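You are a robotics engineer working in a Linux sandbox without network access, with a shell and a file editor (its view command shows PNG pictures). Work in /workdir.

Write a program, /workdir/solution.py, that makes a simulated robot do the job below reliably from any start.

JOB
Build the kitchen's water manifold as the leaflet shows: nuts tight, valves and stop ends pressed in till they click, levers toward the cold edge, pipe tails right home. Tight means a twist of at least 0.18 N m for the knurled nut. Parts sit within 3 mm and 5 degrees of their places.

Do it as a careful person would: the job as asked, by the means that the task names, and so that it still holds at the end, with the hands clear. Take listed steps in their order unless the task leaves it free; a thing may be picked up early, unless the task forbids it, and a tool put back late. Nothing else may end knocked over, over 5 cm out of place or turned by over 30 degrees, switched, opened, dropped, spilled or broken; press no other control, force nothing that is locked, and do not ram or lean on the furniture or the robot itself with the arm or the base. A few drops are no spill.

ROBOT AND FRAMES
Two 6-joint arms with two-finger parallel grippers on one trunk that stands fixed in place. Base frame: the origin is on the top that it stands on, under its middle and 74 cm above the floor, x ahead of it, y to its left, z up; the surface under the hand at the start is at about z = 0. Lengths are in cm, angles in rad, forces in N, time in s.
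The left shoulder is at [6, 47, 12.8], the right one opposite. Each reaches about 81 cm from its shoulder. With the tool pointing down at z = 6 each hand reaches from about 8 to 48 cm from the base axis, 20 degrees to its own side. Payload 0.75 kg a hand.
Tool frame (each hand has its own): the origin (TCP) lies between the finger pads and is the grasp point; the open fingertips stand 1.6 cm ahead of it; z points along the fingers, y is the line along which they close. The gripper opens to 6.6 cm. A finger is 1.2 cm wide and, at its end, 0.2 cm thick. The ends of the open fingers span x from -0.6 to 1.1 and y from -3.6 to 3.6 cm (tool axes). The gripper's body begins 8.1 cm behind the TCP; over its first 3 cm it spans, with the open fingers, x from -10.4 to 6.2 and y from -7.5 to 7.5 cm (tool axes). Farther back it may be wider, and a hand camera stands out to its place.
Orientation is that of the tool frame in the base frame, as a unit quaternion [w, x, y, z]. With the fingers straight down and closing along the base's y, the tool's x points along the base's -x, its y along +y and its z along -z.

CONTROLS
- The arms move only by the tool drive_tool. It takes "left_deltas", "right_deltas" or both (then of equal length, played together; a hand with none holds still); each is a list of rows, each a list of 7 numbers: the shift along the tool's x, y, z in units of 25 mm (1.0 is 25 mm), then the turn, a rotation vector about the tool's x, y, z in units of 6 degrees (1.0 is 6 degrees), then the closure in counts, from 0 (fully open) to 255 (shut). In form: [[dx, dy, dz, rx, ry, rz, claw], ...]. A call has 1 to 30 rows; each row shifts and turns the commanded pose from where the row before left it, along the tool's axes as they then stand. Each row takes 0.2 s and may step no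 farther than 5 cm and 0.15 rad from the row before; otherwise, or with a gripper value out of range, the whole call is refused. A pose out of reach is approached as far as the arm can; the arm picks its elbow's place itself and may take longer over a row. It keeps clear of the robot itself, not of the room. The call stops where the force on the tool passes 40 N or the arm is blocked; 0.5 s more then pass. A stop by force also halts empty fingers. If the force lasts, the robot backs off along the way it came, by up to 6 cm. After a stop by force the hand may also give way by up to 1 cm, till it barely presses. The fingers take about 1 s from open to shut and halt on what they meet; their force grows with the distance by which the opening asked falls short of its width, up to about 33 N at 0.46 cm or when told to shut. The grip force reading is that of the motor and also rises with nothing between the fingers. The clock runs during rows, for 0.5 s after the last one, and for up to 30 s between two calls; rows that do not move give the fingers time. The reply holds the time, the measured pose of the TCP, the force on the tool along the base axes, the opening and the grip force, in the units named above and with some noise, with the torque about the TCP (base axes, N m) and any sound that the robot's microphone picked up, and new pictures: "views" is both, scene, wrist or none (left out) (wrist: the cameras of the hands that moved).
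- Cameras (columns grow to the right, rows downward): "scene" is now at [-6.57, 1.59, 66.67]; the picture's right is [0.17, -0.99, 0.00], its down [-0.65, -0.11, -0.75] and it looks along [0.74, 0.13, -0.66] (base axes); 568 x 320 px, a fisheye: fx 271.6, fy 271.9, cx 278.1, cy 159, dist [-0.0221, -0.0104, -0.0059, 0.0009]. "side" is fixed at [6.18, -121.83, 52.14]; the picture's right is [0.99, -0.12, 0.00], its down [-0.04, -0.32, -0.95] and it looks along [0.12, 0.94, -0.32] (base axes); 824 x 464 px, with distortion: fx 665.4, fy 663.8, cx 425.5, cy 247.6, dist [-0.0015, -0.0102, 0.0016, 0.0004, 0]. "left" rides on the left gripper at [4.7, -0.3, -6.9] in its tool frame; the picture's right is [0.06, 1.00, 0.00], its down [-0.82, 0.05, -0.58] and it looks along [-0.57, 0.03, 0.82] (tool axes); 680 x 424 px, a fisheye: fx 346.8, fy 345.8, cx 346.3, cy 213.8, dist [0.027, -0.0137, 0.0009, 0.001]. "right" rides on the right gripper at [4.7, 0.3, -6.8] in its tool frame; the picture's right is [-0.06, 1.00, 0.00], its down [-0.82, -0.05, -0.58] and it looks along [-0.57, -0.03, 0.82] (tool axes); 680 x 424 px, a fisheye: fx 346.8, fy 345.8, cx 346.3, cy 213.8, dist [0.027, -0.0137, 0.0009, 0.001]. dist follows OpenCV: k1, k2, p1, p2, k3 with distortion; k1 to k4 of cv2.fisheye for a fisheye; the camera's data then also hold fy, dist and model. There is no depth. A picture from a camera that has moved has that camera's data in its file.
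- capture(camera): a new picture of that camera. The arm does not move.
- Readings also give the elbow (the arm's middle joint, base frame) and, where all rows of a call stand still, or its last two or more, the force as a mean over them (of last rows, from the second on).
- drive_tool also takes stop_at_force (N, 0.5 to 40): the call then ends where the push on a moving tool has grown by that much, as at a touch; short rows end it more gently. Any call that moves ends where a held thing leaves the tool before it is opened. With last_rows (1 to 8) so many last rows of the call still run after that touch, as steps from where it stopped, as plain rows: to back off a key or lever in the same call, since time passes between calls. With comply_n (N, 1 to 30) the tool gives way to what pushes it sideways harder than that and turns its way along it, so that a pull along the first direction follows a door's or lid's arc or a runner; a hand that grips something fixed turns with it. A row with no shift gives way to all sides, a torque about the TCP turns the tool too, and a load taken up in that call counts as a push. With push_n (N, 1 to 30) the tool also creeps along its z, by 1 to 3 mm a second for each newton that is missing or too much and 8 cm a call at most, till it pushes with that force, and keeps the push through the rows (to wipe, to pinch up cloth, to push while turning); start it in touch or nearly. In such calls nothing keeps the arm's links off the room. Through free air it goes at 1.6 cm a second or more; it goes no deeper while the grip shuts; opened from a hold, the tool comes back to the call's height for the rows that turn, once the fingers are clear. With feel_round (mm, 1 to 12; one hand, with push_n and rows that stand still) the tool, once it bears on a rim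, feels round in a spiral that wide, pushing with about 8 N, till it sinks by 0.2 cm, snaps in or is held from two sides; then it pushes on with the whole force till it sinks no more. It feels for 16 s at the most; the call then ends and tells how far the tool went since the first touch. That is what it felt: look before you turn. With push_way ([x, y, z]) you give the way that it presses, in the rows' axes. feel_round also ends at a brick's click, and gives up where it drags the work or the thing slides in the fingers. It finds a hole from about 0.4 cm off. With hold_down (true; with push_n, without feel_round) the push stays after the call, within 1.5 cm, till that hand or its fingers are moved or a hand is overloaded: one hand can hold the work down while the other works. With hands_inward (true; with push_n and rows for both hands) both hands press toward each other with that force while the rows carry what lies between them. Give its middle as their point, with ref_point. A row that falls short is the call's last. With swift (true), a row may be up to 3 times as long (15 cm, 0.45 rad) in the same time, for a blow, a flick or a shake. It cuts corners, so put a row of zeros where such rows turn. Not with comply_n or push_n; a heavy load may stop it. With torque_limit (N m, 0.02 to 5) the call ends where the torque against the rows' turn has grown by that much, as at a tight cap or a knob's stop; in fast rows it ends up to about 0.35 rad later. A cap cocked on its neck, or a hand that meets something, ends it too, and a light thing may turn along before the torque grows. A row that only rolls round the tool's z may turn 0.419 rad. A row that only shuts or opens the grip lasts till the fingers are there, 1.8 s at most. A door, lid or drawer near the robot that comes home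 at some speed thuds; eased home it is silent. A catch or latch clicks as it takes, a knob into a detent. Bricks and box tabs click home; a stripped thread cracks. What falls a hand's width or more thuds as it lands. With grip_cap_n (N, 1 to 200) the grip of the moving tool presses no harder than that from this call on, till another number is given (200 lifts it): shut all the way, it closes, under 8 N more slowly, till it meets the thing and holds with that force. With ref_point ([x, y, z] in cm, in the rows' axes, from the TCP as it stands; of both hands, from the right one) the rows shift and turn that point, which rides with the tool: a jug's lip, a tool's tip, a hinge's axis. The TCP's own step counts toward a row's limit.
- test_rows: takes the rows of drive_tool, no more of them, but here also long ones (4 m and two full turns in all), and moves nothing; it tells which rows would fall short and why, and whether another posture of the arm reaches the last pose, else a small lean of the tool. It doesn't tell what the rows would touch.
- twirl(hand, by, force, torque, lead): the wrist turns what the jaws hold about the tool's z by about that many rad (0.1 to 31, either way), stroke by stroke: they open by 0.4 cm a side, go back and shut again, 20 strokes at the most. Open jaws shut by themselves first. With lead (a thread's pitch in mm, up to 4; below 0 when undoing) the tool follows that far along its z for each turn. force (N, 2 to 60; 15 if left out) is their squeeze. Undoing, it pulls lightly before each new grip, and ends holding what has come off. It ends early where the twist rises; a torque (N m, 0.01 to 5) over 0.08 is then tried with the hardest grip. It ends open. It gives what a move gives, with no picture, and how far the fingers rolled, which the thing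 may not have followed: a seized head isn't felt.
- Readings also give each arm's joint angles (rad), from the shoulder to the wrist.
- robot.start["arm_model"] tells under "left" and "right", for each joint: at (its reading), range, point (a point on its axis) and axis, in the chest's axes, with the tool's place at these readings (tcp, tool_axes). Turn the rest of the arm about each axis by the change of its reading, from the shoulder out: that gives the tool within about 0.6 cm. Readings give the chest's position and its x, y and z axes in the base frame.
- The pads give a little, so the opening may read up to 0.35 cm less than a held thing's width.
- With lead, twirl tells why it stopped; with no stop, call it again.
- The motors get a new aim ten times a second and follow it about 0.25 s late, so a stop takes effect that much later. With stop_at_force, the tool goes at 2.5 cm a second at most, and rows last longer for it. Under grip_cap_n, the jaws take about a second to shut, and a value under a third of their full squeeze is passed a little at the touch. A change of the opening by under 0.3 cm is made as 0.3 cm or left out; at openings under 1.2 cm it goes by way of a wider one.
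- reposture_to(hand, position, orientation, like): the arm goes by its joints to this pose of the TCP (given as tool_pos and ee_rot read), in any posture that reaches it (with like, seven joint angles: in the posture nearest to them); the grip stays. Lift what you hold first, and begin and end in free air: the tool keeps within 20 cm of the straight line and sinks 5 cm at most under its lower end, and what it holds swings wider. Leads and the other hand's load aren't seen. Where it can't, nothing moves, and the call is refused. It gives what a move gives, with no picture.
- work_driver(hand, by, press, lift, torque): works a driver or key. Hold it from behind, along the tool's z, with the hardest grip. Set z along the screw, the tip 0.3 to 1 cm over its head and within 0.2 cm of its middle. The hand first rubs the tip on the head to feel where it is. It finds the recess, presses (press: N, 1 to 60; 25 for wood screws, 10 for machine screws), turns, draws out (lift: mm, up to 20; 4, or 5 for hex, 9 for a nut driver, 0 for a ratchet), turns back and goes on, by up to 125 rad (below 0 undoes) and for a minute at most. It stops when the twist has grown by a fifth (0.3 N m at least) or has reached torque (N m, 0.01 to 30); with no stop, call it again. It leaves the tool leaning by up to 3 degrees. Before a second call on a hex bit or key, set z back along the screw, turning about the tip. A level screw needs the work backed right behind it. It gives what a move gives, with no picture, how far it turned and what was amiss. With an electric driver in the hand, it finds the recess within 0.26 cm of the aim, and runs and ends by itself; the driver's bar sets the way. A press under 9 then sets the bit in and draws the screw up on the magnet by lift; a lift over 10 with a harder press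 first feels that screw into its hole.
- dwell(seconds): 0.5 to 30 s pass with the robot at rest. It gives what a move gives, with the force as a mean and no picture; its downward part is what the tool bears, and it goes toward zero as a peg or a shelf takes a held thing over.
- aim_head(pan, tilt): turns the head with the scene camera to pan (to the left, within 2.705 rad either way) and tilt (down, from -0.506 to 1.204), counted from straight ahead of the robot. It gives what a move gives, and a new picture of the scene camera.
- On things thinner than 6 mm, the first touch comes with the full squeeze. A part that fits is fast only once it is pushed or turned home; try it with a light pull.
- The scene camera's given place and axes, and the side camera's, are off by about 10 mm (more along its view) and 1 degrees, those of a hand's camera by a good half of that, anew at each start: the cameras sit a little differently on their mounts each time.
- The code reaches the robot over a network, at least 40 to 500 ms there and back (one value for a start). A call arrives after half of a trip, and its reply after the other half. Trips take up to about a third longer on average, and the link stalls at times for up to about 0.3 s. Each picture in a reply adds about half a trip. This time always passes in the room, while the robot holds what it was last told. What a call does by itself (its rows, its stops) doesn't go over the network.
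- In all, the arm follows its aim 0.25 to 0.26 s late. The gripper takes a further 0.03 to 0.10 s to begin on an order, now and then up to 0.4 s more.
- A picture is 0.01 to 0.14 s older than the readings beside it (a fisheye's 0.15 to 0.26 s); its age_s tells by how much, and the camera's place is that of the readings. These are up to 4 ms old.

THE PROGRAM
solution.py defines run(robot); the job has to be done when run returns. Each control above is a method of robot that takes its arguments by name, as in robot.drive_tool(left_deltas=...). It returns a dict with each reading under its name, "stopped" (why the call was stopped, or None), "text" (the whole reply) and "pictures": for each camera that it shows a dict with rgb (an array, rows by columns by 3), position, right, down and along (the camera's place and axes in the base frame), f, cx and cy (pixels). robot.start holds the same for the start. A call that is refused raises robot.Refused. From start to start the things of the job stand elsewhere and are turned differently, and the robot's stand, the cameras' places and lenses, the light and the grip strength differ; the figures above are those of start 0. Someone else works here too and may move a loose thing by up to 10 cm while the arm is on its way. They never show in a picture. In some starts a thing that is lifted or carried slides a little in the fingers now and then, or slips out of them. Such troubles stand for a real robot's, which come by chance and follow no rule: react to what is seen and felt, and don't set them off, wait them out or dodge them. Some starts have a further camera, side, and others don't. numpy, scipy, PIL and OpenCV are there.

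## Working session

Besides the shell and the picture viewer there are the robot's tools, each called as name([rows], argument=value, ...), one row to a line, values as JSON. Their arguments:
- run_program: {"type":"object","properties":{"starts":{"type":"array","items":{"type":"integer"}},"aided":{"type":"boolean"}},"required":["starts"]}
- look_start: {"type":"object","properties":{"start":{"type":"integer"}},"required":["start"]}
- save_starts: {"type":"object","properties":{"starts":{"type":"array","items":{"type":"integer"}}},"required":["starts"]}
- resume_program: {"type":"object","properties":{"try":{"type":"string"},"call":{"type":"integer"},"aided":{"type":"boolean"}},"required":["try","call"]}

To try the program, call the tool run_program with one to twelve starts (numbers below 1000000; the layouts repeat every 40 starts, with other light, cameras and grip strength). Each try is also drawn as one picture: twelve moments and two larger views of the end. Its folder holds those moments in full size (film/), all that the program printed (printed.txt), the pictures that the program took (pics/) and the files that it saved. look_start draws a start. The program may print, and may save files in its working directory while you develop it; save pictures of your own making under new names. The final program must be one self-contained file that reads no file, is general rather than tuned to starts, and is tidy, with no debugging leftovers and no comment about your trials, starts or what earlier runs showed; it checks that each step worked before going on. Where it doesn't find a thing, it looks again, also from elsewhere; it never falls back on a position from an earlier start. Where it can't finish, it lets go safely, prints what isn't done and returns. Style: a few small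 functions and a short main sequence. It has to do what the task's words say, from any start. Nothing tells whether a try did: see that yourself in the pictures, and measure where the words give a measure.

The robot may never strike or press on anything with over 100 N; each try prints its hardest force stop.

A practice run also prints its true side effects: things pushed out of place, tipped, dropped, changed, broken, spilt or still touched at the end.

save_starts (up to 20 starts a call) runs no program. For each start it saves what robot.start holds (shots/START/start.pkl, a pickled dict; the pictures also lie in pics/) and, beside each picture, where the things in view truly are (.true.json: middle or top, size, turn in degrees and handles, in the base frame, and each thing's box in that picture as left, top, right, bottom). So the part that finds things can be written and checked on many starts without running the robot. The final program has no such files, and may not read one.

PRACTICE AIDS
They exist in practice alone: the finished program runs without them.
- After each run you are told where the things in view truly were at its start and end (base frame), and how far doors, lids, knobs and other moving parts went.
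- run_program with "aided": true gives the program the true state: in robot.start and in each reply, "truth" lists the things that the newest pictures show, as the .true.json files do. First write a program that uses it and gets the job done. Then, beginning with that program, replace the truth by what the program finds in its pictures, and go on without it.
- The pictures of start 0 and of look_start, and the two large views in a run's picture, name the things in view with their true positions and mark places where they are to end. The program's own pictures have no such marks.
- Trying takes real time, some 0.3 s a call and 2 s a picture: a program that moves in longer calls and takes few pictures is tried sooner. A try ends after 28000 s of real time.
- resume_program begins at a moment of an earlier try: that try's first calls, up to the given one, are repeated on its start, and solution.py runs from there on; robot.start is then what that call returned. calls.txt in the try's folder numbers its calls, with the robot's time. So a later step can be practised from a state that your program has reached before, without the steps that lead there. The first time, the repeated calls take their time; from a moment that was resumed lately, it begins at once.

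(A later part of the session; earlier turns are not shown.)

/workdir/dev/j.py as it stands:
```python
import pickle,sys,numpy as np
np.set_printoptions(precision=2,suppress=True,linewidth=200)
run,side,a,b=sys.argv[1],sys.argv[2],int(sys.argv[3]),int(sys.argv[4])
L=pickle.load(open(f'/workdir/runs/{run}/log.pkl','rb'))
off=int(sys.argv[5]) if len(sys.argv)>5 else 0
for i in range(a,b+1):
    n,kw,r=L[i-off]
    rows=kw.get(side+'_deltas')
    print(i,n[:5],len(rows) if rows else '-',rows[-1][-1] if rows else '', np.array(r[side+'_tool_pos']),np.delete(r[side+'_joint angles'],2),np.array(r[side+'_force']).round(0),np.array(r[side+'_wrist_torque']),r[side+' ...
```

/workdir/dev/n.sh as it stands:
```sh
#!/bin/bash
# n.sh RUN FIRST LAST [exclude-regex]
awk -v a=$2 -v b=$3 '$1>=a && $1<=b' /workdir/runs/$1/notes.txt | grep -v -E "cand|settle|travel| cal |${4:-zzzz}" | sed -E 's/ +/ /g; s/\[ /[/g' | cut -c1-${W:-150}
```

```bash
cd /workdir; grep -E "SURVEY|cand red valve" runs/028_start100/notes.txt | awk '$1>700 && $1<1100' | cut -c1-100; grep -E "cand cold|SURVEY|plan cold" runs/028_start100/notes.txt | awk '$1<200' | cut -c1-100; cd dev; W=125 ./n.sh 028_start114 60 290 "checkpoint|lever|locate" | cut -c1-125 | head -90
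```

```text
722    cand red valve 0.85 198 [ 24.94 -27.06   4.22] 1.0
722    cand red valve 0.54 79 [23.52  3.65  3.07] 0.02
722    cand red valve 0.5 63 [22.62  3.56  3.13] -0.04
722 SURVEY missing {}
990 SURVEY missing {'red valve': 1}
1051    cand red valve 0.52 74 [23.61  3.89  3.3 ] -0.04
1051 SURVEY missing {}
1085 SURVEY missing {'red valve': 1}
60 SURVEY missing {'cold manifold': 1}
132 SURVEY missing {'cold manifold': 1}
166    cand cold manifold 0.83 502 [23.56 42.1   3.6 ] 1.0
166 SURVEY missing {}
166 plan cold manifold 0.88 left lean 8.38 [29.65 -1.46  1.36] False
60 SURVEY missing {}
60 plan cold manifold 9.76 left lean 24.0 [16.25 12.25 0. ] False
63 spot cold manifold 0.86 213 [0.29 -0.48 -0.19 -0.07 0.13 0.05]
67 gripped 2.58 [0.62 -0.19 0.27 -0.1 -0.16 0.09] [0.43 -0.2 0.15 -0.08 -0.12 0.13]
70 held 0.86 298 [-0.48 2.59 0.28 -0.15 0. 0.09]
72 held 0.91 290 [0.04 0.83 0.11 0.02 0.01 -0.03]
74 lower 0.0 [-0.39 0.47 -0.29 -0.14 -0.07 0.59] [0.1 5.3 18.1] 
78 plan cold manifold 0.81 left lean 8.0 [30.79 -3.03 1.4 ] False
81 spot cold manifold 0.87 245 [-0.47 -2.89 -0.29 -0.14 -0.22 0.37]
86 gripped 2.58 [-0.04 -0.02 0.15 0.03 0.07 0.02] [-0.02 -0.03 -0.04 0.07 0.01 0.1 ]
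89 held 0.81 235 [-0.26 -0.18 -0.02 0.07 0. -0.14]
91 held 0.83 199 [0.01 0.05 -0.18 -0.03 0.07 0.06]
97 lower 0.0 [-0.12 0.01 -0.07 -0.16 0.06 1.63] [3.6 -9.3 -3.1] 
98 lower 0.0 [-0.47 -0.25 0.11 -0.05 -0.02 1.37] [2.4 -6.2 -2.3] 
99 lower 0.0 [-0.58 -0.37 0.09 -0.04 -0.03 1.23] [1.9 -5.3 -2. ] 
100 lower 0.0 [-0.68 -0.5 0.07 -0.01 -0.04 1.19] [2.3 -5.5 -2.4] 
101 lower 0.0 [-0.59 -0.36 0.17 -0.09 0.05 0.85] [1.5 -4.5 -1.3] 
102 lower 0.0 [-0.7 -0.49 0.15 -0.05 0.01 0.71] [-0.5 -0.2 -2.5] 
103 lower 0.0 [-0.93 -0.51 0.12 -0.03 -0.02 0.65] [2. -4.1 -1.1] 
104 lower 0.0 [-1.03 -0.63 0.11 0.02 -0.05 0.58] [0.8 -2.2 -0.9] 
105 lower 0.0 [-1.02 -0.74 0.1 0.11 -0.05 0.45] [-0.3 -0.4 -0.4] 
106 lower 8.0 [-1.13 -0.86 0.07 0.17 0.02 0.19] [5.6 -13.4 0. ] 
107 lower 8.0 [-1.14 -0.86 0.19 0.17 0.02 0.18] [6.4 -13.7 0.9] 
108 lower 12.0 [-1.14 -0.86 0.19 0.16 0.02 0.17] [4.4 -7.3 0.5] 
109 lower 16.0 [-1.24 -0.98 0.17 0.17 0.03 0.07] [7.6 -13. 3.2] 
110 lower 16.0 [-1.24 -0.98 0.17 0.16 0.03 0.05] [7. -13.2 4.5] 
113 lower 0.0 [-0.65 -0.49 -0.13 0. -0.03 1.41] [-1.8 4.3 -10. ] 
114 lower 0.0 [-0.77 -0.39 -0.02 0.03 -0.09 1.55] [-1.2 4. -10.1] 
115 lower 0.0 [-1.19 -0.77 -0.17 0.18 -0.28 1.73] [2.1 -5.5 -5.5] 
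116 lower 0.0 [-0.99 -0.52 -0.17 0.07 -0.09 1.3 ] [5.1 -10.2 -3.3] 
117 lower 8.0 [-0.66 -0.26 -0.28 -0.2 0.03 0.95] [2. -3.9 -2.5] 
118 lower 8.0 [-0.67 -0.14 -0.28 -0.22 0.06 0.9 ] [0.9 -3.6 -2. ] 
119 lower 12.0 [-0.36 0.23 -0.13 -0.32 0.15 0.69] [-5.3 9.6 -4.4] 
120 lower 12.0 [-0.36 0.23 -0.13 -0.31 0.16 0.66] [0. -0.6 -1.1] 
121 lower 16.0 [-0.37 0.23 -0.14 -0.4 0.12 0.47] [0.9 -4.8 1.6] 
122 lower 16.0 [-0.49 0.34 -0.15 -0.43 0.11 0.45] [1.9 -5.8 2.7] 
126 RESULT cold manifold 0 -4.0 0.86 243 [0.45 1.36 0.01 -0.1 0.03 0.09]
126 plan hot manifold 0.07 left lean 1.07 [31.87 4.96 1.42] False
129 spot hot manifold 0.92 219 [0.24 -0.15 -0.16 -0.04 -0.03 0.04]
133 gripped 2.58 [0.26 0.02 -0.1 0.1 0.01 0.06] [0.1 0.17 -0.17 0.15 -0.02 0.12]
136 held 0.85 287 [-0.36 -0.72 0.23 -0.02 -0.06 -0.05]
138 held 0.86 262 [0.05 0.08 0.08 0.01 -0.01 0.01]
143 lower 0.0 [-0.36 -0.46 -0.25 0.01 -0.12 2.09] [1.9 -2.4 -1.6] 
144 lower 0.0 [-0.36 -0.58 -0.26 -0. -0.08 1.89] [1.3 -2.4 -2.1] 
145 lower 0.0 [-0.48 -0.58 -0.16 -0.01 -0.1 1.73] [0.9 -2.2 -1.2] 
146 lower 0.0 [-0.58 -0.7 -0.16 0. -0.1 1.64] [1.5 -2. -0.8] 
147 lower 0.0 [-0.59 -0.7 -0.18 -0. -0.1 1.38] [1.4 -1.7 -0.2] 
148 lower 0.0 [-0.59 -0.7 -0.19 0.02 -0.12 1.13] [2.3 -1.1 -0.4] 
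149 lower 0.0 [-0.59 -0.69 -0.2 0. -0.11 0.89] [1.2 -2.2 -0.9] 
150 lower 0.0 [-0.59 -0.69 -0.21 0. -0.13 0.76] [1.5 -0.2 1.3] 
151 lower 0.0 [-0.59 -0.69 -0.22 0.01 -0.12 0.58] [1.1 -0.5 1.8] 
152 lower 0.0 [-0.7 -0.81 -0.22 0.03 -0.14 0.49] [1.9 -0.4 3.4] 
153 lower 0.0 [-0.7 -0.81 -0.12 0.03 -0.12 0.29] [2.3 -1.8 9.9] 
154 lower 8.0 [-0.71 -0.8 -0.13 0.04 -0.12 0.29] [5.8 -9.5 4.1] 
155 lower 12.0 [-0.82 -0.82 -0.12 0.03 -0.11 0.29] [8.4 -11.2 9.9] 
158 lower 0.0 [-0.68 -0.71 -0.15 0.09 -0.22 1.53] [-4.4 5.3 -8.3] 
159 lower 0.0 [-0.68 -0.59 -0.26 0.12 -0.22 1.58] [-0.5 0.9 -8.8] 
160 lower 0.0 [-1.01 -0.73 -0.38 0.24 -0.2 1.49] [4.2 -5.7 -2.8] 
161 lower 0.0 [-0.58 -0.57 -0.07 0.13 0.05 0.93] [0.2 0.2 -1.9] 
162 lower 8.0 [-0.48 -0.33 -0.3 0.07 0.1 0.86] [0.6 0.2 -2.9] 
163 lower 12.0 [-0.38 -0.09 -0.64 -0.11 0.14 0.67] [-3.8 4. -3. ] 
164 lower 12.0 [-0.38 -0.09 -0.64 -0.13 0.13 0.64] [-0.4 0.1 -2.1] 
165 lower 16.0 [-0.28 -0.08 -0.53 -0.2 0.09 0.51] [-0.4 -2.6 0.7] 
166 lower 16.0 [-0.29 0.03 -0.42 -0.24 0.08 0.47] [1.2 -5.4 1.4] 
170 RESULT hot manifold 0 4.0 0.87 205 [0.37 1.35 -0. -0.1 0.01 0.22]
170 plan clamp 0.71 left lean 8.81 [41.8 -0.77 3.11] False
173 spot clamp 0.93 110 [0.32 0.62 -0.25 -0.03 -0.03 -0.22]
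177 gripped 0.0 [0.12 0.01 -0.03 0.12 0.03 -0.05] [-0.54 -0.03 0.05 0.19 0.24 -0.04]
178 MISHAP the fingers missed the clamp
215 SURVEY missing {}
215 plan clamp 0.83 left lean 8.81 [41.8 -0.77 3.11] False
218 spot clamp 0.93 112 [0.76 0.57 -0.21 -0.04 0.01 -0.26]
222 gripped 1.98 [0.2 0.04 -0.02 0.07 0.04 -0.05] [-0. -0.12 -0.02 0.07 -0.03 0.12]
226 held 0.87 122 [-0.11 -1.12 0.16 -0.13 0.01 0.11]
228 held 0.83 137 [-0.03 0.56 -0.15 -0.02 -0.07 -0.11]
234 lower 0.0 [-0.1 0.74 -0.02 -0.01 -0.25 1.25] [2.4 -1.1 5.2] 
235 lower 0.0 [0.38 0.22 -0.51 0.09 -0.2 1.22] [8.4 -7. 14. ] 
238 held 0.85 139 [0.1 0.02 -0.05 0.01 0.01 0.01]
244 lower 0.0 [-0.6 0.39 0.35 -0.02 -0.19 1.28] [10.8 -11.9 11.2] 
245 lower 0.0 [0.06 -0.28 -0.21 0.17 0. 1.27] [8.9 -11.1 15.4] 
248 held 0.84 135 [0.06 0.17 -0.07 0.02 -0.01 -0.02]
250 lower 0.0 [-0.53 0.65 0.07 -0.11 -0.2 1.34] [-5.3 6.4 2.2] 
251 lower 0.0 [0.09 -0.02 0.07 0.06 -0.02 1.3 ] [8.9 -10.3 15.2] 
254 held 0.81 140 [0.08 0.74 -0.18 0.1 -0.01 -0.14]
259 lower 0.0 [-0.23 0.43 -0.14 0.01 -0.16 1.42] [-4.9 6.9 0.2] 
260 lower 0.0 [0.3 -0.02 -0.23 0.1 -0.03 1.37] [9.5 -10.2 15.4] 
263 held 0.87 136 [0.07 -0.87 0.36 -0.1 0.01 0.12]
269 lower 0.0 [0.34 -0.45 0.21 0.18 0.16 2.8 ] [6.2 -6.6 -3. ] 
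270 lower 0.0 [-0.11 -0.09 0.48 0.02 -0.04 2.24] [15.1 -19.1 0.3] 
271 lower 0.0 [-0.21 -0.01 0.59 -0.08 -0. 1.63] [13.9 -16.9 -0.4] 
```

```bash
cd /workdir/dev; awk '$1>=91 && $1<=97 || $1>=138 && $1<=143' ../runs/028_start114/notes.txt | grep settle | sed -E 's/ +/ /g; s/\[ /[/g'; python3 j.py 028_start114 left 152 166 | cut -c1-120; W=125 ./n.sh 028_start114 290 860 "checkpoint|lever|locate|held|lower" | cut -c1-125
```

```text
92 settle [0.09 0.16 -0.26] [0.17 -0.22 -0.16 -0.16 0.02 0.51] [0. 0. 0. 0. 0. 0.]
93 settle [-0.25 -0.01 -0.65] [-0.41 -0.73 0.12 0.53 -0.09 -0.69] [0.17 0. 0. -0.16 0. 0.51]
94 settle [-0. 0.02 -0.51] [0.17 -0.5 0.01 -0.5 0.14 0.51] [-0.24 -0.73 0.12 0.37 -0.09 -0.18]
95 settle [0.17 -0. 0.1 ] [0.11 -0.22 0.53 0.01 -0.49 -0.12] [-0.07 -1.23 0.13 -0.14 0.04 0.32]
139 settle [-0.13 0.04 -0.14] [-0.15 -0.12 -0.07 0.07 -0.11 -0.34] [0. 0. 0. 0. 0. 0.]
140 settle [0.1 0.05 -0.28] [0.19 -0.64 0.56 -0.04 -0.45 0.12] [-0.15 0. 0. 0.07 0. -0.34]
141 settle [-0.09 0.09 -0.53] [-0.04 -0.47 -0.36 -0.04 0.35 0.12] [0.04 -0.64 0.56 0.03 -0.45 -0.22]
142 settle [-0.05 0. 0.03] [-0.04 0.16 -0.24 0.07 0.29 -0.28] [-0. -1.11 0.2 -0.01 -0.1 -0.1 ]
152 drive 1 255 [31.84  5.18  3.87] [1.   0.56 1.4  0.06 1.16 0.86] [ 2. -0.  3.] [0.28 0.4  0.04] 2.58 
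153 drive 2 255 [31.85  5.2   3.67] [1.   0.56 1.41 0.06 1.16 0.86] [ 2. -2. 10.] [ 0.51  0.27 -0.04] 2.58 
154 drive 2 255 [31.86  5.2   3.67] [1.   0.56 1.41 0.05 1.15 0.86] [  6. -10.   4.] [ 0.33  0.18 -0.01] 2.58 
155 drive 2 255 [31.85  5.21  3.67] [1.   0.56 1.41 0.06 1.15 0.86] [  8. -11.  10.] [ 0.43  0.26 -0.02] 2.58 
156 drive 2 255 [31.85  5.28  3.69] [0.99 0.55 1.41 0.06 1.15 0.86] [  6. -10.  -6.] [0.07 0.09 0.02] 2.58 
157 drive 3 255 [32.35  5.11  4.54] [0.99 0.56 1.38 0.06 1.18 0.85] [-9. 12. -5.] [-0.31 -0.15  0.06] 2.58 
158 drive 2 255 [32.38  5.03  4.92] [0.99 0.56 1.36 0.06 1.2  0.85] [-4.  5. -8.] [-0.2  -0.25  0.01] 2.58 
159 drive 1 255 [32.41  5.02  4.97] [0.99 0.56 1.36 0.06 1.2  0.85] [-0.  1. -9.] [ 0.09 -0.01  0.  ] 2.58 
160 drive 2 255 [32.53  5.03  4.88] [0.98 0.56 1.36 0.06 1.19 0.84] [ 4. -6. -3.] [0.26 0.11 0.  ] 2.58 
161 drive 2 255 [32.47  5.27  4.31] [0.98 0.56 1.38 0.06 1.19 0.85] [ 0.  0. -2.] [ 0.09 -0.01  0.01] 2.58 
162 drive 2 255 [32.42  5.32  4.24] [0.98 0.56 1.38 0.06 1.19 0.84] [ 1.  0. -3.] [-0.2  -0.18 -0.03] 2.58 
163 drive 2 255 [32.26  5.38  4.05] [0.98 0.56 1.38 0.06 1.18 0.83] [-4.  4. -3.] [-0.28 -0.26 -0.06] 2.58 
164 drive 2 255 [32.24  5.37  4.02] [0.98 0.56 1.38 0.06 1.19 0.84] [-0.  0. -2.] [-0.11 -0.01 -0.09] 2.58 
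165 drive 2 255 [32.16  5.34  3.89] [0.99 0.56 1.38 0.06 1.18 0.84] [-0. -3.  1.] [-0.02  0.14 -0.06] 2.58 
166 drive 2 255 [32.12  5.33  3.85] [0.99 0.56 1.39 0.06 1.18 0.84] [ 1. -5.  1.] [ 0.21  0.27 -0.03] 2.58 
292 plan clamp 1.01 left lean 9.61 [41.8 -0.83 3.16] False
354 MISHAP the clamp does not go in
358 plan clamp 1.13 left lean 10.2 [41.87 -0.86 2.96] False
394 RESULT clamp 10.8 0 0.86 61 [0.07 0.03 -0.16 -0.17 -0.42 -0.22]
394 plan clamp 0.12 left lean 0.91 [20.52 2.76 3.14] False
398 spot clamp 0.94 106 [0.07 0.87 -0.01 -0.12 -0.01 -0.25]
405 gripped 1.98 [-0.1 -0.33 -0.19 0.15 0.05 -0.05] [0. -0.37 -0.08 0.11 -0.15 -0.04]
472 MISHAP the clamp does not go in
476 plan clamp 0.12 left lean 4.91 [20.43 2.81 3.08] False
534 MISHAP the clamp does not go in
538 plan clamp 0.14 left lean 5.66 [20.39 2.78 3.1 ] False
591 MISHAP the clamp does not go in
595 plan clamp 0.87 left lean 7.65 [20.46 2.81 3.14] False
634 RESULT clamp -10.8 0 0.91 52 [0.01 -0.12 0.27 -0.02 -0.02 0.17]
634 plan nut 0.9 left lean 6.26 [42.11 -0.84 4.47] False
638 spot nut 0.81 53 [0.12 0.27 4.28 -0.04 0. 0.03]
646 gripped 2.36 [-0.07 -0.07 0.15 0.13 0.2 0.04] [0.07 0.01 -0.08 0.14 0.19 0.12]
667 pull 0.66 [7.2 -8.3 -2.1]
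685 pull 0.48 [10.3 -11.8 -1.3]
702 pull 0.01 [-0.4 0.5 -11.8]
703 pull 0.02 [-4.6 4.9 -16. ]
710 back [-0.07 0.41 -0.09 0.01 0.06 0.22]
714 STOP stopped in row 10 (left hand): the torque grew by the amount asked; the commanded pose is now the measured one [41.5
714 stroke [-0.32 -0.46 -0.6 0.02 -0.45 0.36] -0.1 2.24 True 4.9
725 back [0.86 1.15 0.51 0.63 0.17 -0.79]
727 MISHAP the nut slipped out of the fingers
766 SURVEY missing {}
766 plan nut 1.8 left lean 6.23 [41.8 -0.71 4.42] False
769 spot nut 0.81 52 [0.04 0.42 -2.19 -0.04 0. 0.05]
774 gripped 2.32 [-0.1 -0.16 0.23 -0.02 0.03 0.08] [-0.28 0.01 0.13 -0. 0.04 0.11]
833 MISHAP the nut does not go in
837 plan nut 2.55 left lean 2.39 [41.62 -0.05 4.4 ] False
858 MISHAP the left arm does not get to its place
```

```bash
cd /workdir; grep -E "RESULT (hot|cold)" runs/028*/notes.txt runs/027_start69/notes.txt | sed -E 's/runs.02._start//; s/.notes.txt:[0-9]+ RESULT//; s/manifold//; s/ +/ /g' | cut -c1-70; grep -B4 "MISHAP the fingers missed the clamp" runs/028_start{85,90,105,114}/notes.txt | grep -v settle | cut -c15-150;  grep -A8 "plan clamp" runs/028_start*/notes.txt | grep spot | sed -E 's/runs.028_start//; s/.notes.txt-/ /; s/ +/ /g'
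```

```text
100 hot 0 4.0 0.87 215 [-0.33 -0.3 0.09 0.06 -0.03 -0.08]
100 cold 0 -4.0 0.89 236 [-0.3 0.26 -0.1 -0.06 -0.02 -0.12]
105 hot 0 4.0 0.88 223 [-0.25 -0.22 -0.05 0.04 -0.01 -0.09]
105 cold 0 -4.0 0.81 192 [ 0.04 -0.64 -0.04 0. 0.03 -0.03]
114 cold 0 -4.0 0.86 243 [ 0.45 1.36 0.01 -0.1 0.03 0.09]
114 hot 0 4.0 0.87 205 [ 0.37 1.35 -0. -0.1 0.01 0.22]
81 cold 0 -4.0 0.65 210 [ 0.87 -0.6 -0.05 -0.13 0.04 -0.08]
81 hot 0 4.0 0.95 224 [ 0.19 -0.2 0.08 0.02 0. -0.03]
82 cold 0 -4.0 0.89 231 [-0.1 -0.05 0.12 0.02 -0.01 -0.04]
82 hot 0 4.0 0.92 218 [ 0.13 0.13 -0.04 -0.01 0.01 0.02]
83 hot 0 4.0 0.89 232 [-0.31 0.22 -0.13 -0.03 -0.03 0.05]
83 cold 0 -4.0 0.8 221 [-0.57 0.22 -0.09 0.13 0.01 -0.05]
84 hot 0 4.0 0.94 222 [ 0.45 0.07 0.02 -0.04 0.03 -0.03]
84 cold 0 -4.0 0.76 217 [ 0.03 -0.8 -0.03 0.06 0. -0.2 ]
85 hot 0 4.0 0.86 211 [ 0.26 -0.4 -0.03 0.06 0.02 -0.11]
85 cold 0 -4.0 0.75 207 [ 0.1 -0.3 0.06 0.11 0. -0.16]
86 hot 0 4.0 0.83 209 [-0.15 -0.42 0.01 0.05 -0.03 -0.08]
86 cold 0 -4.0 0.75 213 [-0.16 -0.23 0.05 0.07 -0.03 -0.06]
88 hot 0 4.0 0.9 209 [-0.17 -0.03 0.08 0.03 -0.01 -0.01]
88 cold 0 -4.0 0.81 199 [-0.49 -0.07 0.17 0. -0.03 0.05]
90 hot 0 4.0 0.91 242 [ 0.07 0.03 0. -0. 0.01 -0.03]
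90 cold 0 -4.0 0.81 220 [-0.55 0.2 -0.04 0.02 -0.04 -0.14]
97 hot 0 4.0 0.84 188 [-0.22 0.41 0.1 -0.09 -0.01 0.01]
97 cold 0 -4.0 0.81 205 [-0.48 0.2 -0. 0.01 -0.01 0.09]
69 hot 0 4.0 0.88 218 [-0.09 0. -0.01 0.03 0.01 -0.03]
69 cold 0 -4.0 0.83 241 [-0.69 0.19 -0.18 -0.04 -0.05 -0.07]
85/notes.txt-178   gripped 0.0 [ 0.09 -0.29 -0.45  0.13 -0.05 -0.05] [ 0.08 -0.29 -0.29  0.15 -0.08  0.09]
85/notes.txt:179 MISHAP the fingers missed the clamp

90/notes.txt-163   spot clamp 0.96 112 [-0.07  0.04 -0.13  0.05 -0.11 -0.08]
90/notes.txt-169   gripped 0.0 [-0.14 -0.11  0.33 -0.09 -0.14 -0.19] [ 0.12 -0.68  0.47 -0.18 -0.52 -0.2 ]
90/notes.txt:170 MISHAP the fingers missed the clamp

105/notes.txt-180   travel left [39.61 48.7  12.01] 0 19.0
105/notes.txt-181   spot clamp 0.95 104 [ 0.24  0.67 -0.36  0.21 -0.03 -0.25]
105/notes.txt-185   gripped 0.0 [-0.27 -0.04 -0.02 -0.05  0.09 -0.07] [-0.2   0.06  0.14 -0.06  0.02  0.05]
105/notes.txt:186 MISHAP the fingers missed the clamp

114/notes.txt-172   travel left [40.51 48.89 11.37] 0 21.0
114/notes.txt-173   spot clamp 0.93 110 [ 0.32  0.62 -0.25 -0.03 -0.03 -0.22]
114/notes.txt-177   gripped 0.0 [ 0.12  0.01 -0.03  0.12  0.03 -0.05] [-0.54 -0.03  0.05  0.19  0.24 -0.04]
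114/notes.txt:178 MISHAP the fingers missed the clamp
100 213 spot clamp 0.95 106 [-0.22 0.59 0.01 -0.01 -0.01 -0.16]
100 239 spot clamp 0.94 111 [ 0.26 0.43 -0.27 0.03 -0.03 -0.13]
105 148 spot clamp 0.94 103 [-0.71 0.16 -1.34 0.14 -0. -0.09]
105 181 spot clamp 0.95 104 [ 0.24 0.67 -0.36 0.21 -0.03 -0.25]
105 226 spot clamp 0.93 101 [ 0.82 1.15 0.17 0.05 0.11 -0.26]
114 173 spot clamp 0.93 110 [ 0.32 0.62 -0.25 -0.03 -0.03 -0.22]
114 218 spot clamp 0.93 112 [ 0.76 0.57 -0.21 -0.04 0.01 -0.26]
114 398 spot clamp 0.94 106 [ 0.07 0.87 -0.01 -0.12 -0.01 -0.25]
81 117 spot clamp 0.94 116 [-0.28 0.29 0.49 -0.03 -0.15 -0.04]
81 143 spot clamp 0.95 116 [-0.01 0.09 1.31 0.37 0.06 -0. ]
82 128 spot clamp 0.92 105 [-0.21 0.17 0.09 -0.1 -0.03 0.05]
82 153 spot clamp 0.95 106 [ 1.01 -0.39 0.64 -0.14 0.1 0.02]
83 145 spot clamp 0.93 110 [ 0.5 -0.4 0.66 0.11 0.07 -0.14]
83 171 spot clamp 0.94 108 [ 0.17 0.7 -0.09 0.12 0.12 -0.13]
83 199 spot clamp 0.95 111 [-0.62 0.65 -0.13 -0.17 0.34 -0.1 ]
84 133 spot clamp 0.96 110 [-0.04 0.3 -0.03 0.01 -0.02 0.03]
84 168 spot clamp 0.94 103 [ 0.14 0.2 0.02 -0.02 -0.07 0.05]
85 146 spot clamp 0.96 109 [-0.22 0.12 0.08 0.04 -0.04 -0.01]
85 172 spot clamp 0.94 108 [-1.43 0.18 -0.81 -0.08 -0.03 0.1 ]
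85 219 spot clamp 0.95 108 [-0.15 0.23 0.13 -0.11 0.02 0.12]
86 128 spot clamp 0.96 107 [-0.49 0.06 -0.02 -0.06 0. 0.05]
86 162 spot clamp 0.95 103 [-0.22 0.11 -1.54 0.44 0.29 0.14]
88 131 spot clamp 0.95 106 [-0.12 0.39 0.07 -0.06 -0.08 -0.18]
88 165 spot clamp 0.95 109 [-0.43 0.06 -0.62 0.41 0.23 -0.08]
90 137 spot clamp 0.96 112 [ 0.27 -0.13 0.24 -0.12 -0.08 -0.02]
90 163 spot clamp 0.96 112 [-0.07 0.04 -0.13 0.05 -0.11 -0.08]
90 210 spot clamp 0.96 111 [-0.13 -0.19 -0.06 0.05 -0.15 -0.1 ]
90 235 spot clamp 0.95 105 [-0.29 0.02 0.29 0.1 -0.11 -0.04]
97 148 spot clamp 0.96 110 [-0.06 0.01 -0.14 0.04 0.07 -0.06]
97 176 spot clamp 0.95 108 [-0.49 0.42 -0.1 -0.1 0.09 -0.1 ]
97 203 spot clamp 0.95 104 [-1.16 0.17 -0.53 0.03 0.04 -0.16]
```

```bash
cd /workdir/dev; for s in 85 90 105 114; do grep -E "cand clamp" ../runs/028_start$s/notes.txt | awk '$1<230' | cut -c1-70 | sed "s/^/$s /"; done; python3 j.py 028_start85 left 176 179; python3 j.py 028_start85 left 221 226;  python3 j.py 028_start105 left 183 186; python3 j.py 028_start105 left 229 233; python3 t35.py 028_start85,169,172,177 028_start90,160,163,168 028_start105,178,181,184 028_start114,170,173,176 2>&1 | tail -20
```

```text
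85 58    cand clamp 0.97 186 [39.79 41.15  1.5 ] 1.0
85 58    cand clamp 0.97 169 [45.32 41.18  1.34] 1.0
85 58    cand clamp 0.84 178 [45.51 41.24  1.84] -1.0
85 58    cand clamp 0.78 169 [45.39 41.62  1.2 ] 1.0
85 58    cand clamp 0.78 204 [39.94 41.23  1.93] -1.0
85 58    cand clamp 0.69 175 [39.81 42.45  1.45] 1.0
85 58    cand clamp 0.65 179 [45.43 43.08  1.95] -1.0
85 58    cand clamp 0.62 171 [45.45 38.25  1.15] 1.0
85 58    cand clamp 0.59 182 [45.53 38.62  1.85] -1.0
85 58    cand clamp 0.57 194 [39.81 42.73  2.28] -1.0
85 216    cand clamp 0.92 174 [44.98 33.07  1.29] 1.0
85 216    cand clamp 0.72 189 [45.17 32.48  1.77] -1.0
85 216    cand clamp 0.7 155 [45.13 31.27  1.02] 1.0
85 216    cand clamp 0.69 201 [44.92 34.79  1.39] 1.0
85 216    cand clamp 0.62 144 [45.12 29.47  1.03] 1.0
85 216    cand clamp 0.62 224 [44.93 34.42  2.24] -1.0
85 216    cand clamp 0.61 171 [45.18 30.38  1.74] -1.0
85 216    cand clamp 0.57 203 [44.93 36.53  1.39] 1.0
85 216    cand clamp 0.52 220 [44.96 36.52  2.21] -1.0
85 216    cand clamp 0.5 161 [45.21 28.34  1.67] -1.0
90 60    cand clamp 0.98 204 [44.72 36.52  1.46] 1.0
90 60    cand clamp 0.98 204 [44.73 36.51  1.44] 1.0
90 60    cand clamp 0.92 162 [45.37 45.49  1.1 ] 1.0
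90 60    cand clamp 0.71 179 [45.48 45.52  1.94] -1.0
90 60    cand clamp 0.7 224 [44.8  36.13  2.19] -1.0
90 60    cand clamp 0.66 219 [45.08 36.54  1.58] -1.0
90 60    cand clamp 0.64 141 [46.81 45.72  1.03] 1.0
90 60    cand clamp 0.64 188 [44.32 45.34  2.03] -1.0
90 60    cand clamp 0.62 181 [43.   45.1   1.25] 1.0
90 60    cand clamp 0.53 159 [47.33 45.82  1.76] -1.0
90 207    cand clamp 0.94 181 [43.72 49.27  0.73] 1.0
90 207    cand clamp 0.72 202 [43.67 49.29  1.51] -1.0
90 207    cand clamp 0.71 176 [44.86 49.21  0.74] 1.0
90 207    cand clamp 0.64 196 [40.91 49.39  0.73] 1.0
90 207    cand clamp 0.62 149 [46.65 49.15  0.72] 1.0
90 207    cand clamp 0.59 207 [40.29 49.43  0.74] 1.0
90 207    cand clamp 0.58 194 [45.09 49.22  1.5 ] -1.0
90 207    cand clamp 0.56 219 [41.27 49.41  1.51] -1.0
90 207    cand clamp 0.51 163 [46.52 49.16  1.46] -1.0
105 60    cand clamp 0.92 183 [44.95 41.05  1.75] 1.0
105 60    cand clamp 0.9 194 [39.38 48.47  1.67] 1.0
105 60    cand clamp 0.73 227 [39.45 48.36  2.59] -1.0
105 60    cand clamp 0.67 205 [40.11 46.66  1.81] 1.0
105 60    cand clamp 0.65 229 [39.7  47.73  2.63] -1.0
105 60    cand clamp 0.63 198 [44.63 43.84  2.18] 1.0
105 60    cand clamp 0.57 200 [45.59 41.06  1.66] -1.0
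105 60    cand clamp 0.55 197 [44.96 37.79  1.72] 1.0
105 223    cand clamp 0.91 180 [36.01 55.99  1.2 ] 1.0
105 223    cand clamp 0.74 207 [35.92 56.21  2.1 ] -1.0
105 223    cand clamp 0.66 161 [36.56 54.81  1.25] 1.0
105 223    cand clamp 0.65 188 [35.1  57.88  1.21] 1.0
105 223    cand clamp 0.63 179 [36.35 55.31  2.12] -1.0
105 223    cand clamp 0.57 180 [34.28 59.59  1.2 ] 1.0
105 223    cand clamp 0.55 208 [34.92 58.28  2.09] -1.0
105 223    cand clamp 0.52 177 [37.08 53.79  2.13] -1.0
105 223    cand clamp 0.51 161 [37.54 52.79  1.23] 1.0
105 223    cand clamp 0.5 205 [34.28 59.65  2.07] -1.0
114 60    cand clamp 0.97 167 [47.3  37.23  1.1 ] 1.0
114 60    cand clamp 0.97 189 [39.92 49.45  1.07] 1.0
114 60    cand clamp 0.82 202 [47.32 37.24  1.45] -1.0
114 60    cand clamp 0.72 215 [40.12 49.18  1.63] -1.0
114 60    cand clamp 0.71 213 [39.69 49.8   1.57] -1.0
114 60    cand clamp 0.68 182 [39.01 50.75  1.03] 1.0
114 60    cand clamp 0.68 152 [46.24 37.91  1.05] 1.0
114 60    cand clamp 0.61 198 [41.56 47.08  1.04] 1.0
114 60    cand clamp 0.54 186 [48.81 36.26  1.36] -1.0
114 215    cand clamp 0.97 167 [47.33 37.24  1.11] 1.0
114 215    cand clamp 0.97 189 [36.93 58.02  0.72] 1.0
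114 215    cand clamp 0.8 200 [47.35 37.25  1.48] -1.0
114 215    cand clamp 0.74 210 [36.93 58.07  1.22] -1.0
114 215    cand clamp 0.72 189 [35.84 59.69  0.72] 1.0
114 215    cand clamp 0.7 168 [48.3  36.58  0.92] 1.0
114 215    cand clamp 0.68 149 [46.06 38.07  1.12] 1.0
114 215    cand clamp 0.65 194 [46.66 37.69  1.6 ] -1.0
114 215    cand clamp 0.64 214 [36.09 59.37  1.23] -1.0
114 215    cand clamp 0.61 193 [38.48 55.68  1.23] -1.0
176 drive 9 139 [44.98 40.75  5.19] [ 0.17  0.26  1.84 -0.02  1.04 -1.41] [ 0. -1. -5.] [ 0.04 -0.1  -0.01] 2.97 
177 drive 5 139 [44.88 40.87  2.75] [ 0.17  0.3   1.87 -0.02  0.96 -1.41] [ 3. -1.  5.] [ 0.04  0.3  -0.01] 2.97 
178 drive 2 255 [44.85 40.89  2.61] [ 0.17  0.3   1.88 -0.02  0.95 -1.41] [1. 0. 4.] [0.   0.26 0.02] 0.0 
179 drive 2 139 [44.81 40.91  2.5 ] [ 0.17  0.3   1.88 -0.02  0.95 -1.41] [-4.  1.  2.] [-0.09 -0.27 -0.01] 2.99 
221 drive 6 139 [44.43 32.61  5.31] [ 0.37  0.3   1.78 -0.02  1.05 -1.24] [ 1. -1.  5.] [0.19 0.28 0.  ] 2.99 
222 drive 10 139 [44.6  32.69  5.3 ] [ 0.36  0.31  1.76 -0.02  1.07 -1.23] [-1.  1. -6.] [-0.08 -0.3  -0.01] 2.99 
223 drive 5 139 [44.59 32.62  2.84] [ 0.36  0.34  1.8  -0.02  0.99 -1.23] [ 3. -1.  5.] [ 0.15  0.29 -0.01] 2.99 
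224 drive 1 139 [44.55 32.63  2.61] [ 0.36  0.35  1.8  -0.02  0.98 -1.23] [ 0. -0.  5.] [ 0.16  0.28 -0.01] 2.99 
225 drive 2 255 [44.56 32.66  2.59] [ 0.36  0.35  1.8  -0.02  0.98 -1.23] [0. 1. 7.] [-0.05  0.32  0.02] 1.96 
226 drive 5 255 [44.6  32.63  5.  ] [ 0.36  0.31  1.77 -0.02  1.06 -1.23] [-0. -0. -8.] [-0.04 -0.3  -0.01] 1.96 
183 drive 6 139 [39.66 48.4   5.19] [-0.05  0.12  2.05  0.02  1.   -1.25] [2. 0. 4.] [ 0.03  0.31 -0.06] 2.97 
184 drive 5 139 [39.59 48.38  2.64] [-0.05  0.16  2.09  0.02  0.92 -1.26] [2. 1. 5.] [ 0.03  0.32 -0.06] 2.97 
185 drive 2 255 [39.52 48.34  2.53] [-0.05  0.17  2.09  0.02  0.92 -1.26] [-1.  1.  3.] [-0.05  0.01  0.08] 0.0 
186 drive 2 139 [39.42 48.23  2.48] [-0.05  0.17  2.09  0.02  0.92 -1.25] [-6.  0.  9.] [ 0.12 -0.31  0.07] 2.91 
229 drive 5 139 [36.02 55.99  2.22] [-0.26  0.12  2.18 -0.06  0.88 -1.35] [2. 0. 5.] [-0.12  0.28  0.01] 2.97 
230 drive 2 255 [35.99 55.98  2.16] [-0.26  0.12  2.18 -0.06  0.88 -1.35] [1. 1. 8.] [-0.09  0.29  0.04] 1.98 
231 drive 5 255 [36.07 56.06  4.69] [-0.26  0.07  2.13 -0.06  0.98 -1.35] [-1. -2. -9.] [ 0.11 -0.28 -0.04] 1.98 
232 repos -  [36.09 56.07  4.73] [-0.26  0.07  2.13 -0.06  0.98 -1.35] [ 3.  2. -7.] [ 0.08 -0.12 -0.05] 1.98 
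233 drive 23 255 [16.76  3.42 11.11] [ 1.35  0.36  1.48 -0.04  1.32 -0.29] [-3. 13. -4.] [-0.24 -0.13 -0.04] 1.98 
028_start85,169,172,177 tool [45.15 40.97  2.84] z axis [ 0.02 -0.   -1.  ] y [1.   0.02 0.02] 2.97
 part [45.25 41.15  0.74] [-0.02 -0.    1.  ] tcp in part [-0.17  0.05  2.1 ]
 tip in part [[0.77, -1.39, 0.49], [-0.26, -1.4, 0.5]] z [1.27 1.27]
 tip in part [[0.74, 1.51, 0.5], [-0.29, 1.51, 0.5]] z [1.2  1.21]
028_start90,160,163,168 tool [45.93 45.35  2.54] z axis [-0.07 -0.03 -1.  ] y [-0.15  0.99 -0.02] 2.94
 part [45.36 45.35  0.32] [0.07 0.04 1.  ] tcp in part [ 0.39 -0.14  2.24]
 tip in part [[-0.53, 1.31, 0.65], [0.5, 1.3, 0.65]] z [0.97 0.9 ]
 tip in part [[-0.55, -1.57, 0.64], [0.48, -1.58, 0.64]] z [1.04 0.97]
028_start105,178,181,184 tool [39.84 48.23  2.84] z axis [-0.01 -0.06 -1.  ] y [ 0.93  0.37 -0.03] 2.97
 part [39.58 48.39  0.71] [0.02 0.06 1.  ] tcp in part [-0.35 -0.09  2.12]
 tip in part [[0.58, -1.56, 0.53], [-0.45, -1.56, 0.53]] z [1.15 1.2 ]
 tip in part [[0.58, 1.35, 0.51], [-0.45, 1.35, 0.51]] z [1.25 1.3 ]
028_start114,170,173,176 tool [40.07 49.27  2.22] z axis [-0.07  0.05 -1.  ] y [ 0.82  0.56 -0.02] 2.96
 part [39.9  49.38  0.14] [-0.01  0.06  1.  ] tcp in part [-0.31 -0.03  2.07]
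 tip in part [[0.84, -1.48, 0.61], [-0.18, -1.48, 0.47]] z [0.67 0.58]
 tip in part [[0.83, 1.42, 0.62], [-0.19, 1.42, 0.47]] z [0.74 0.65]
```

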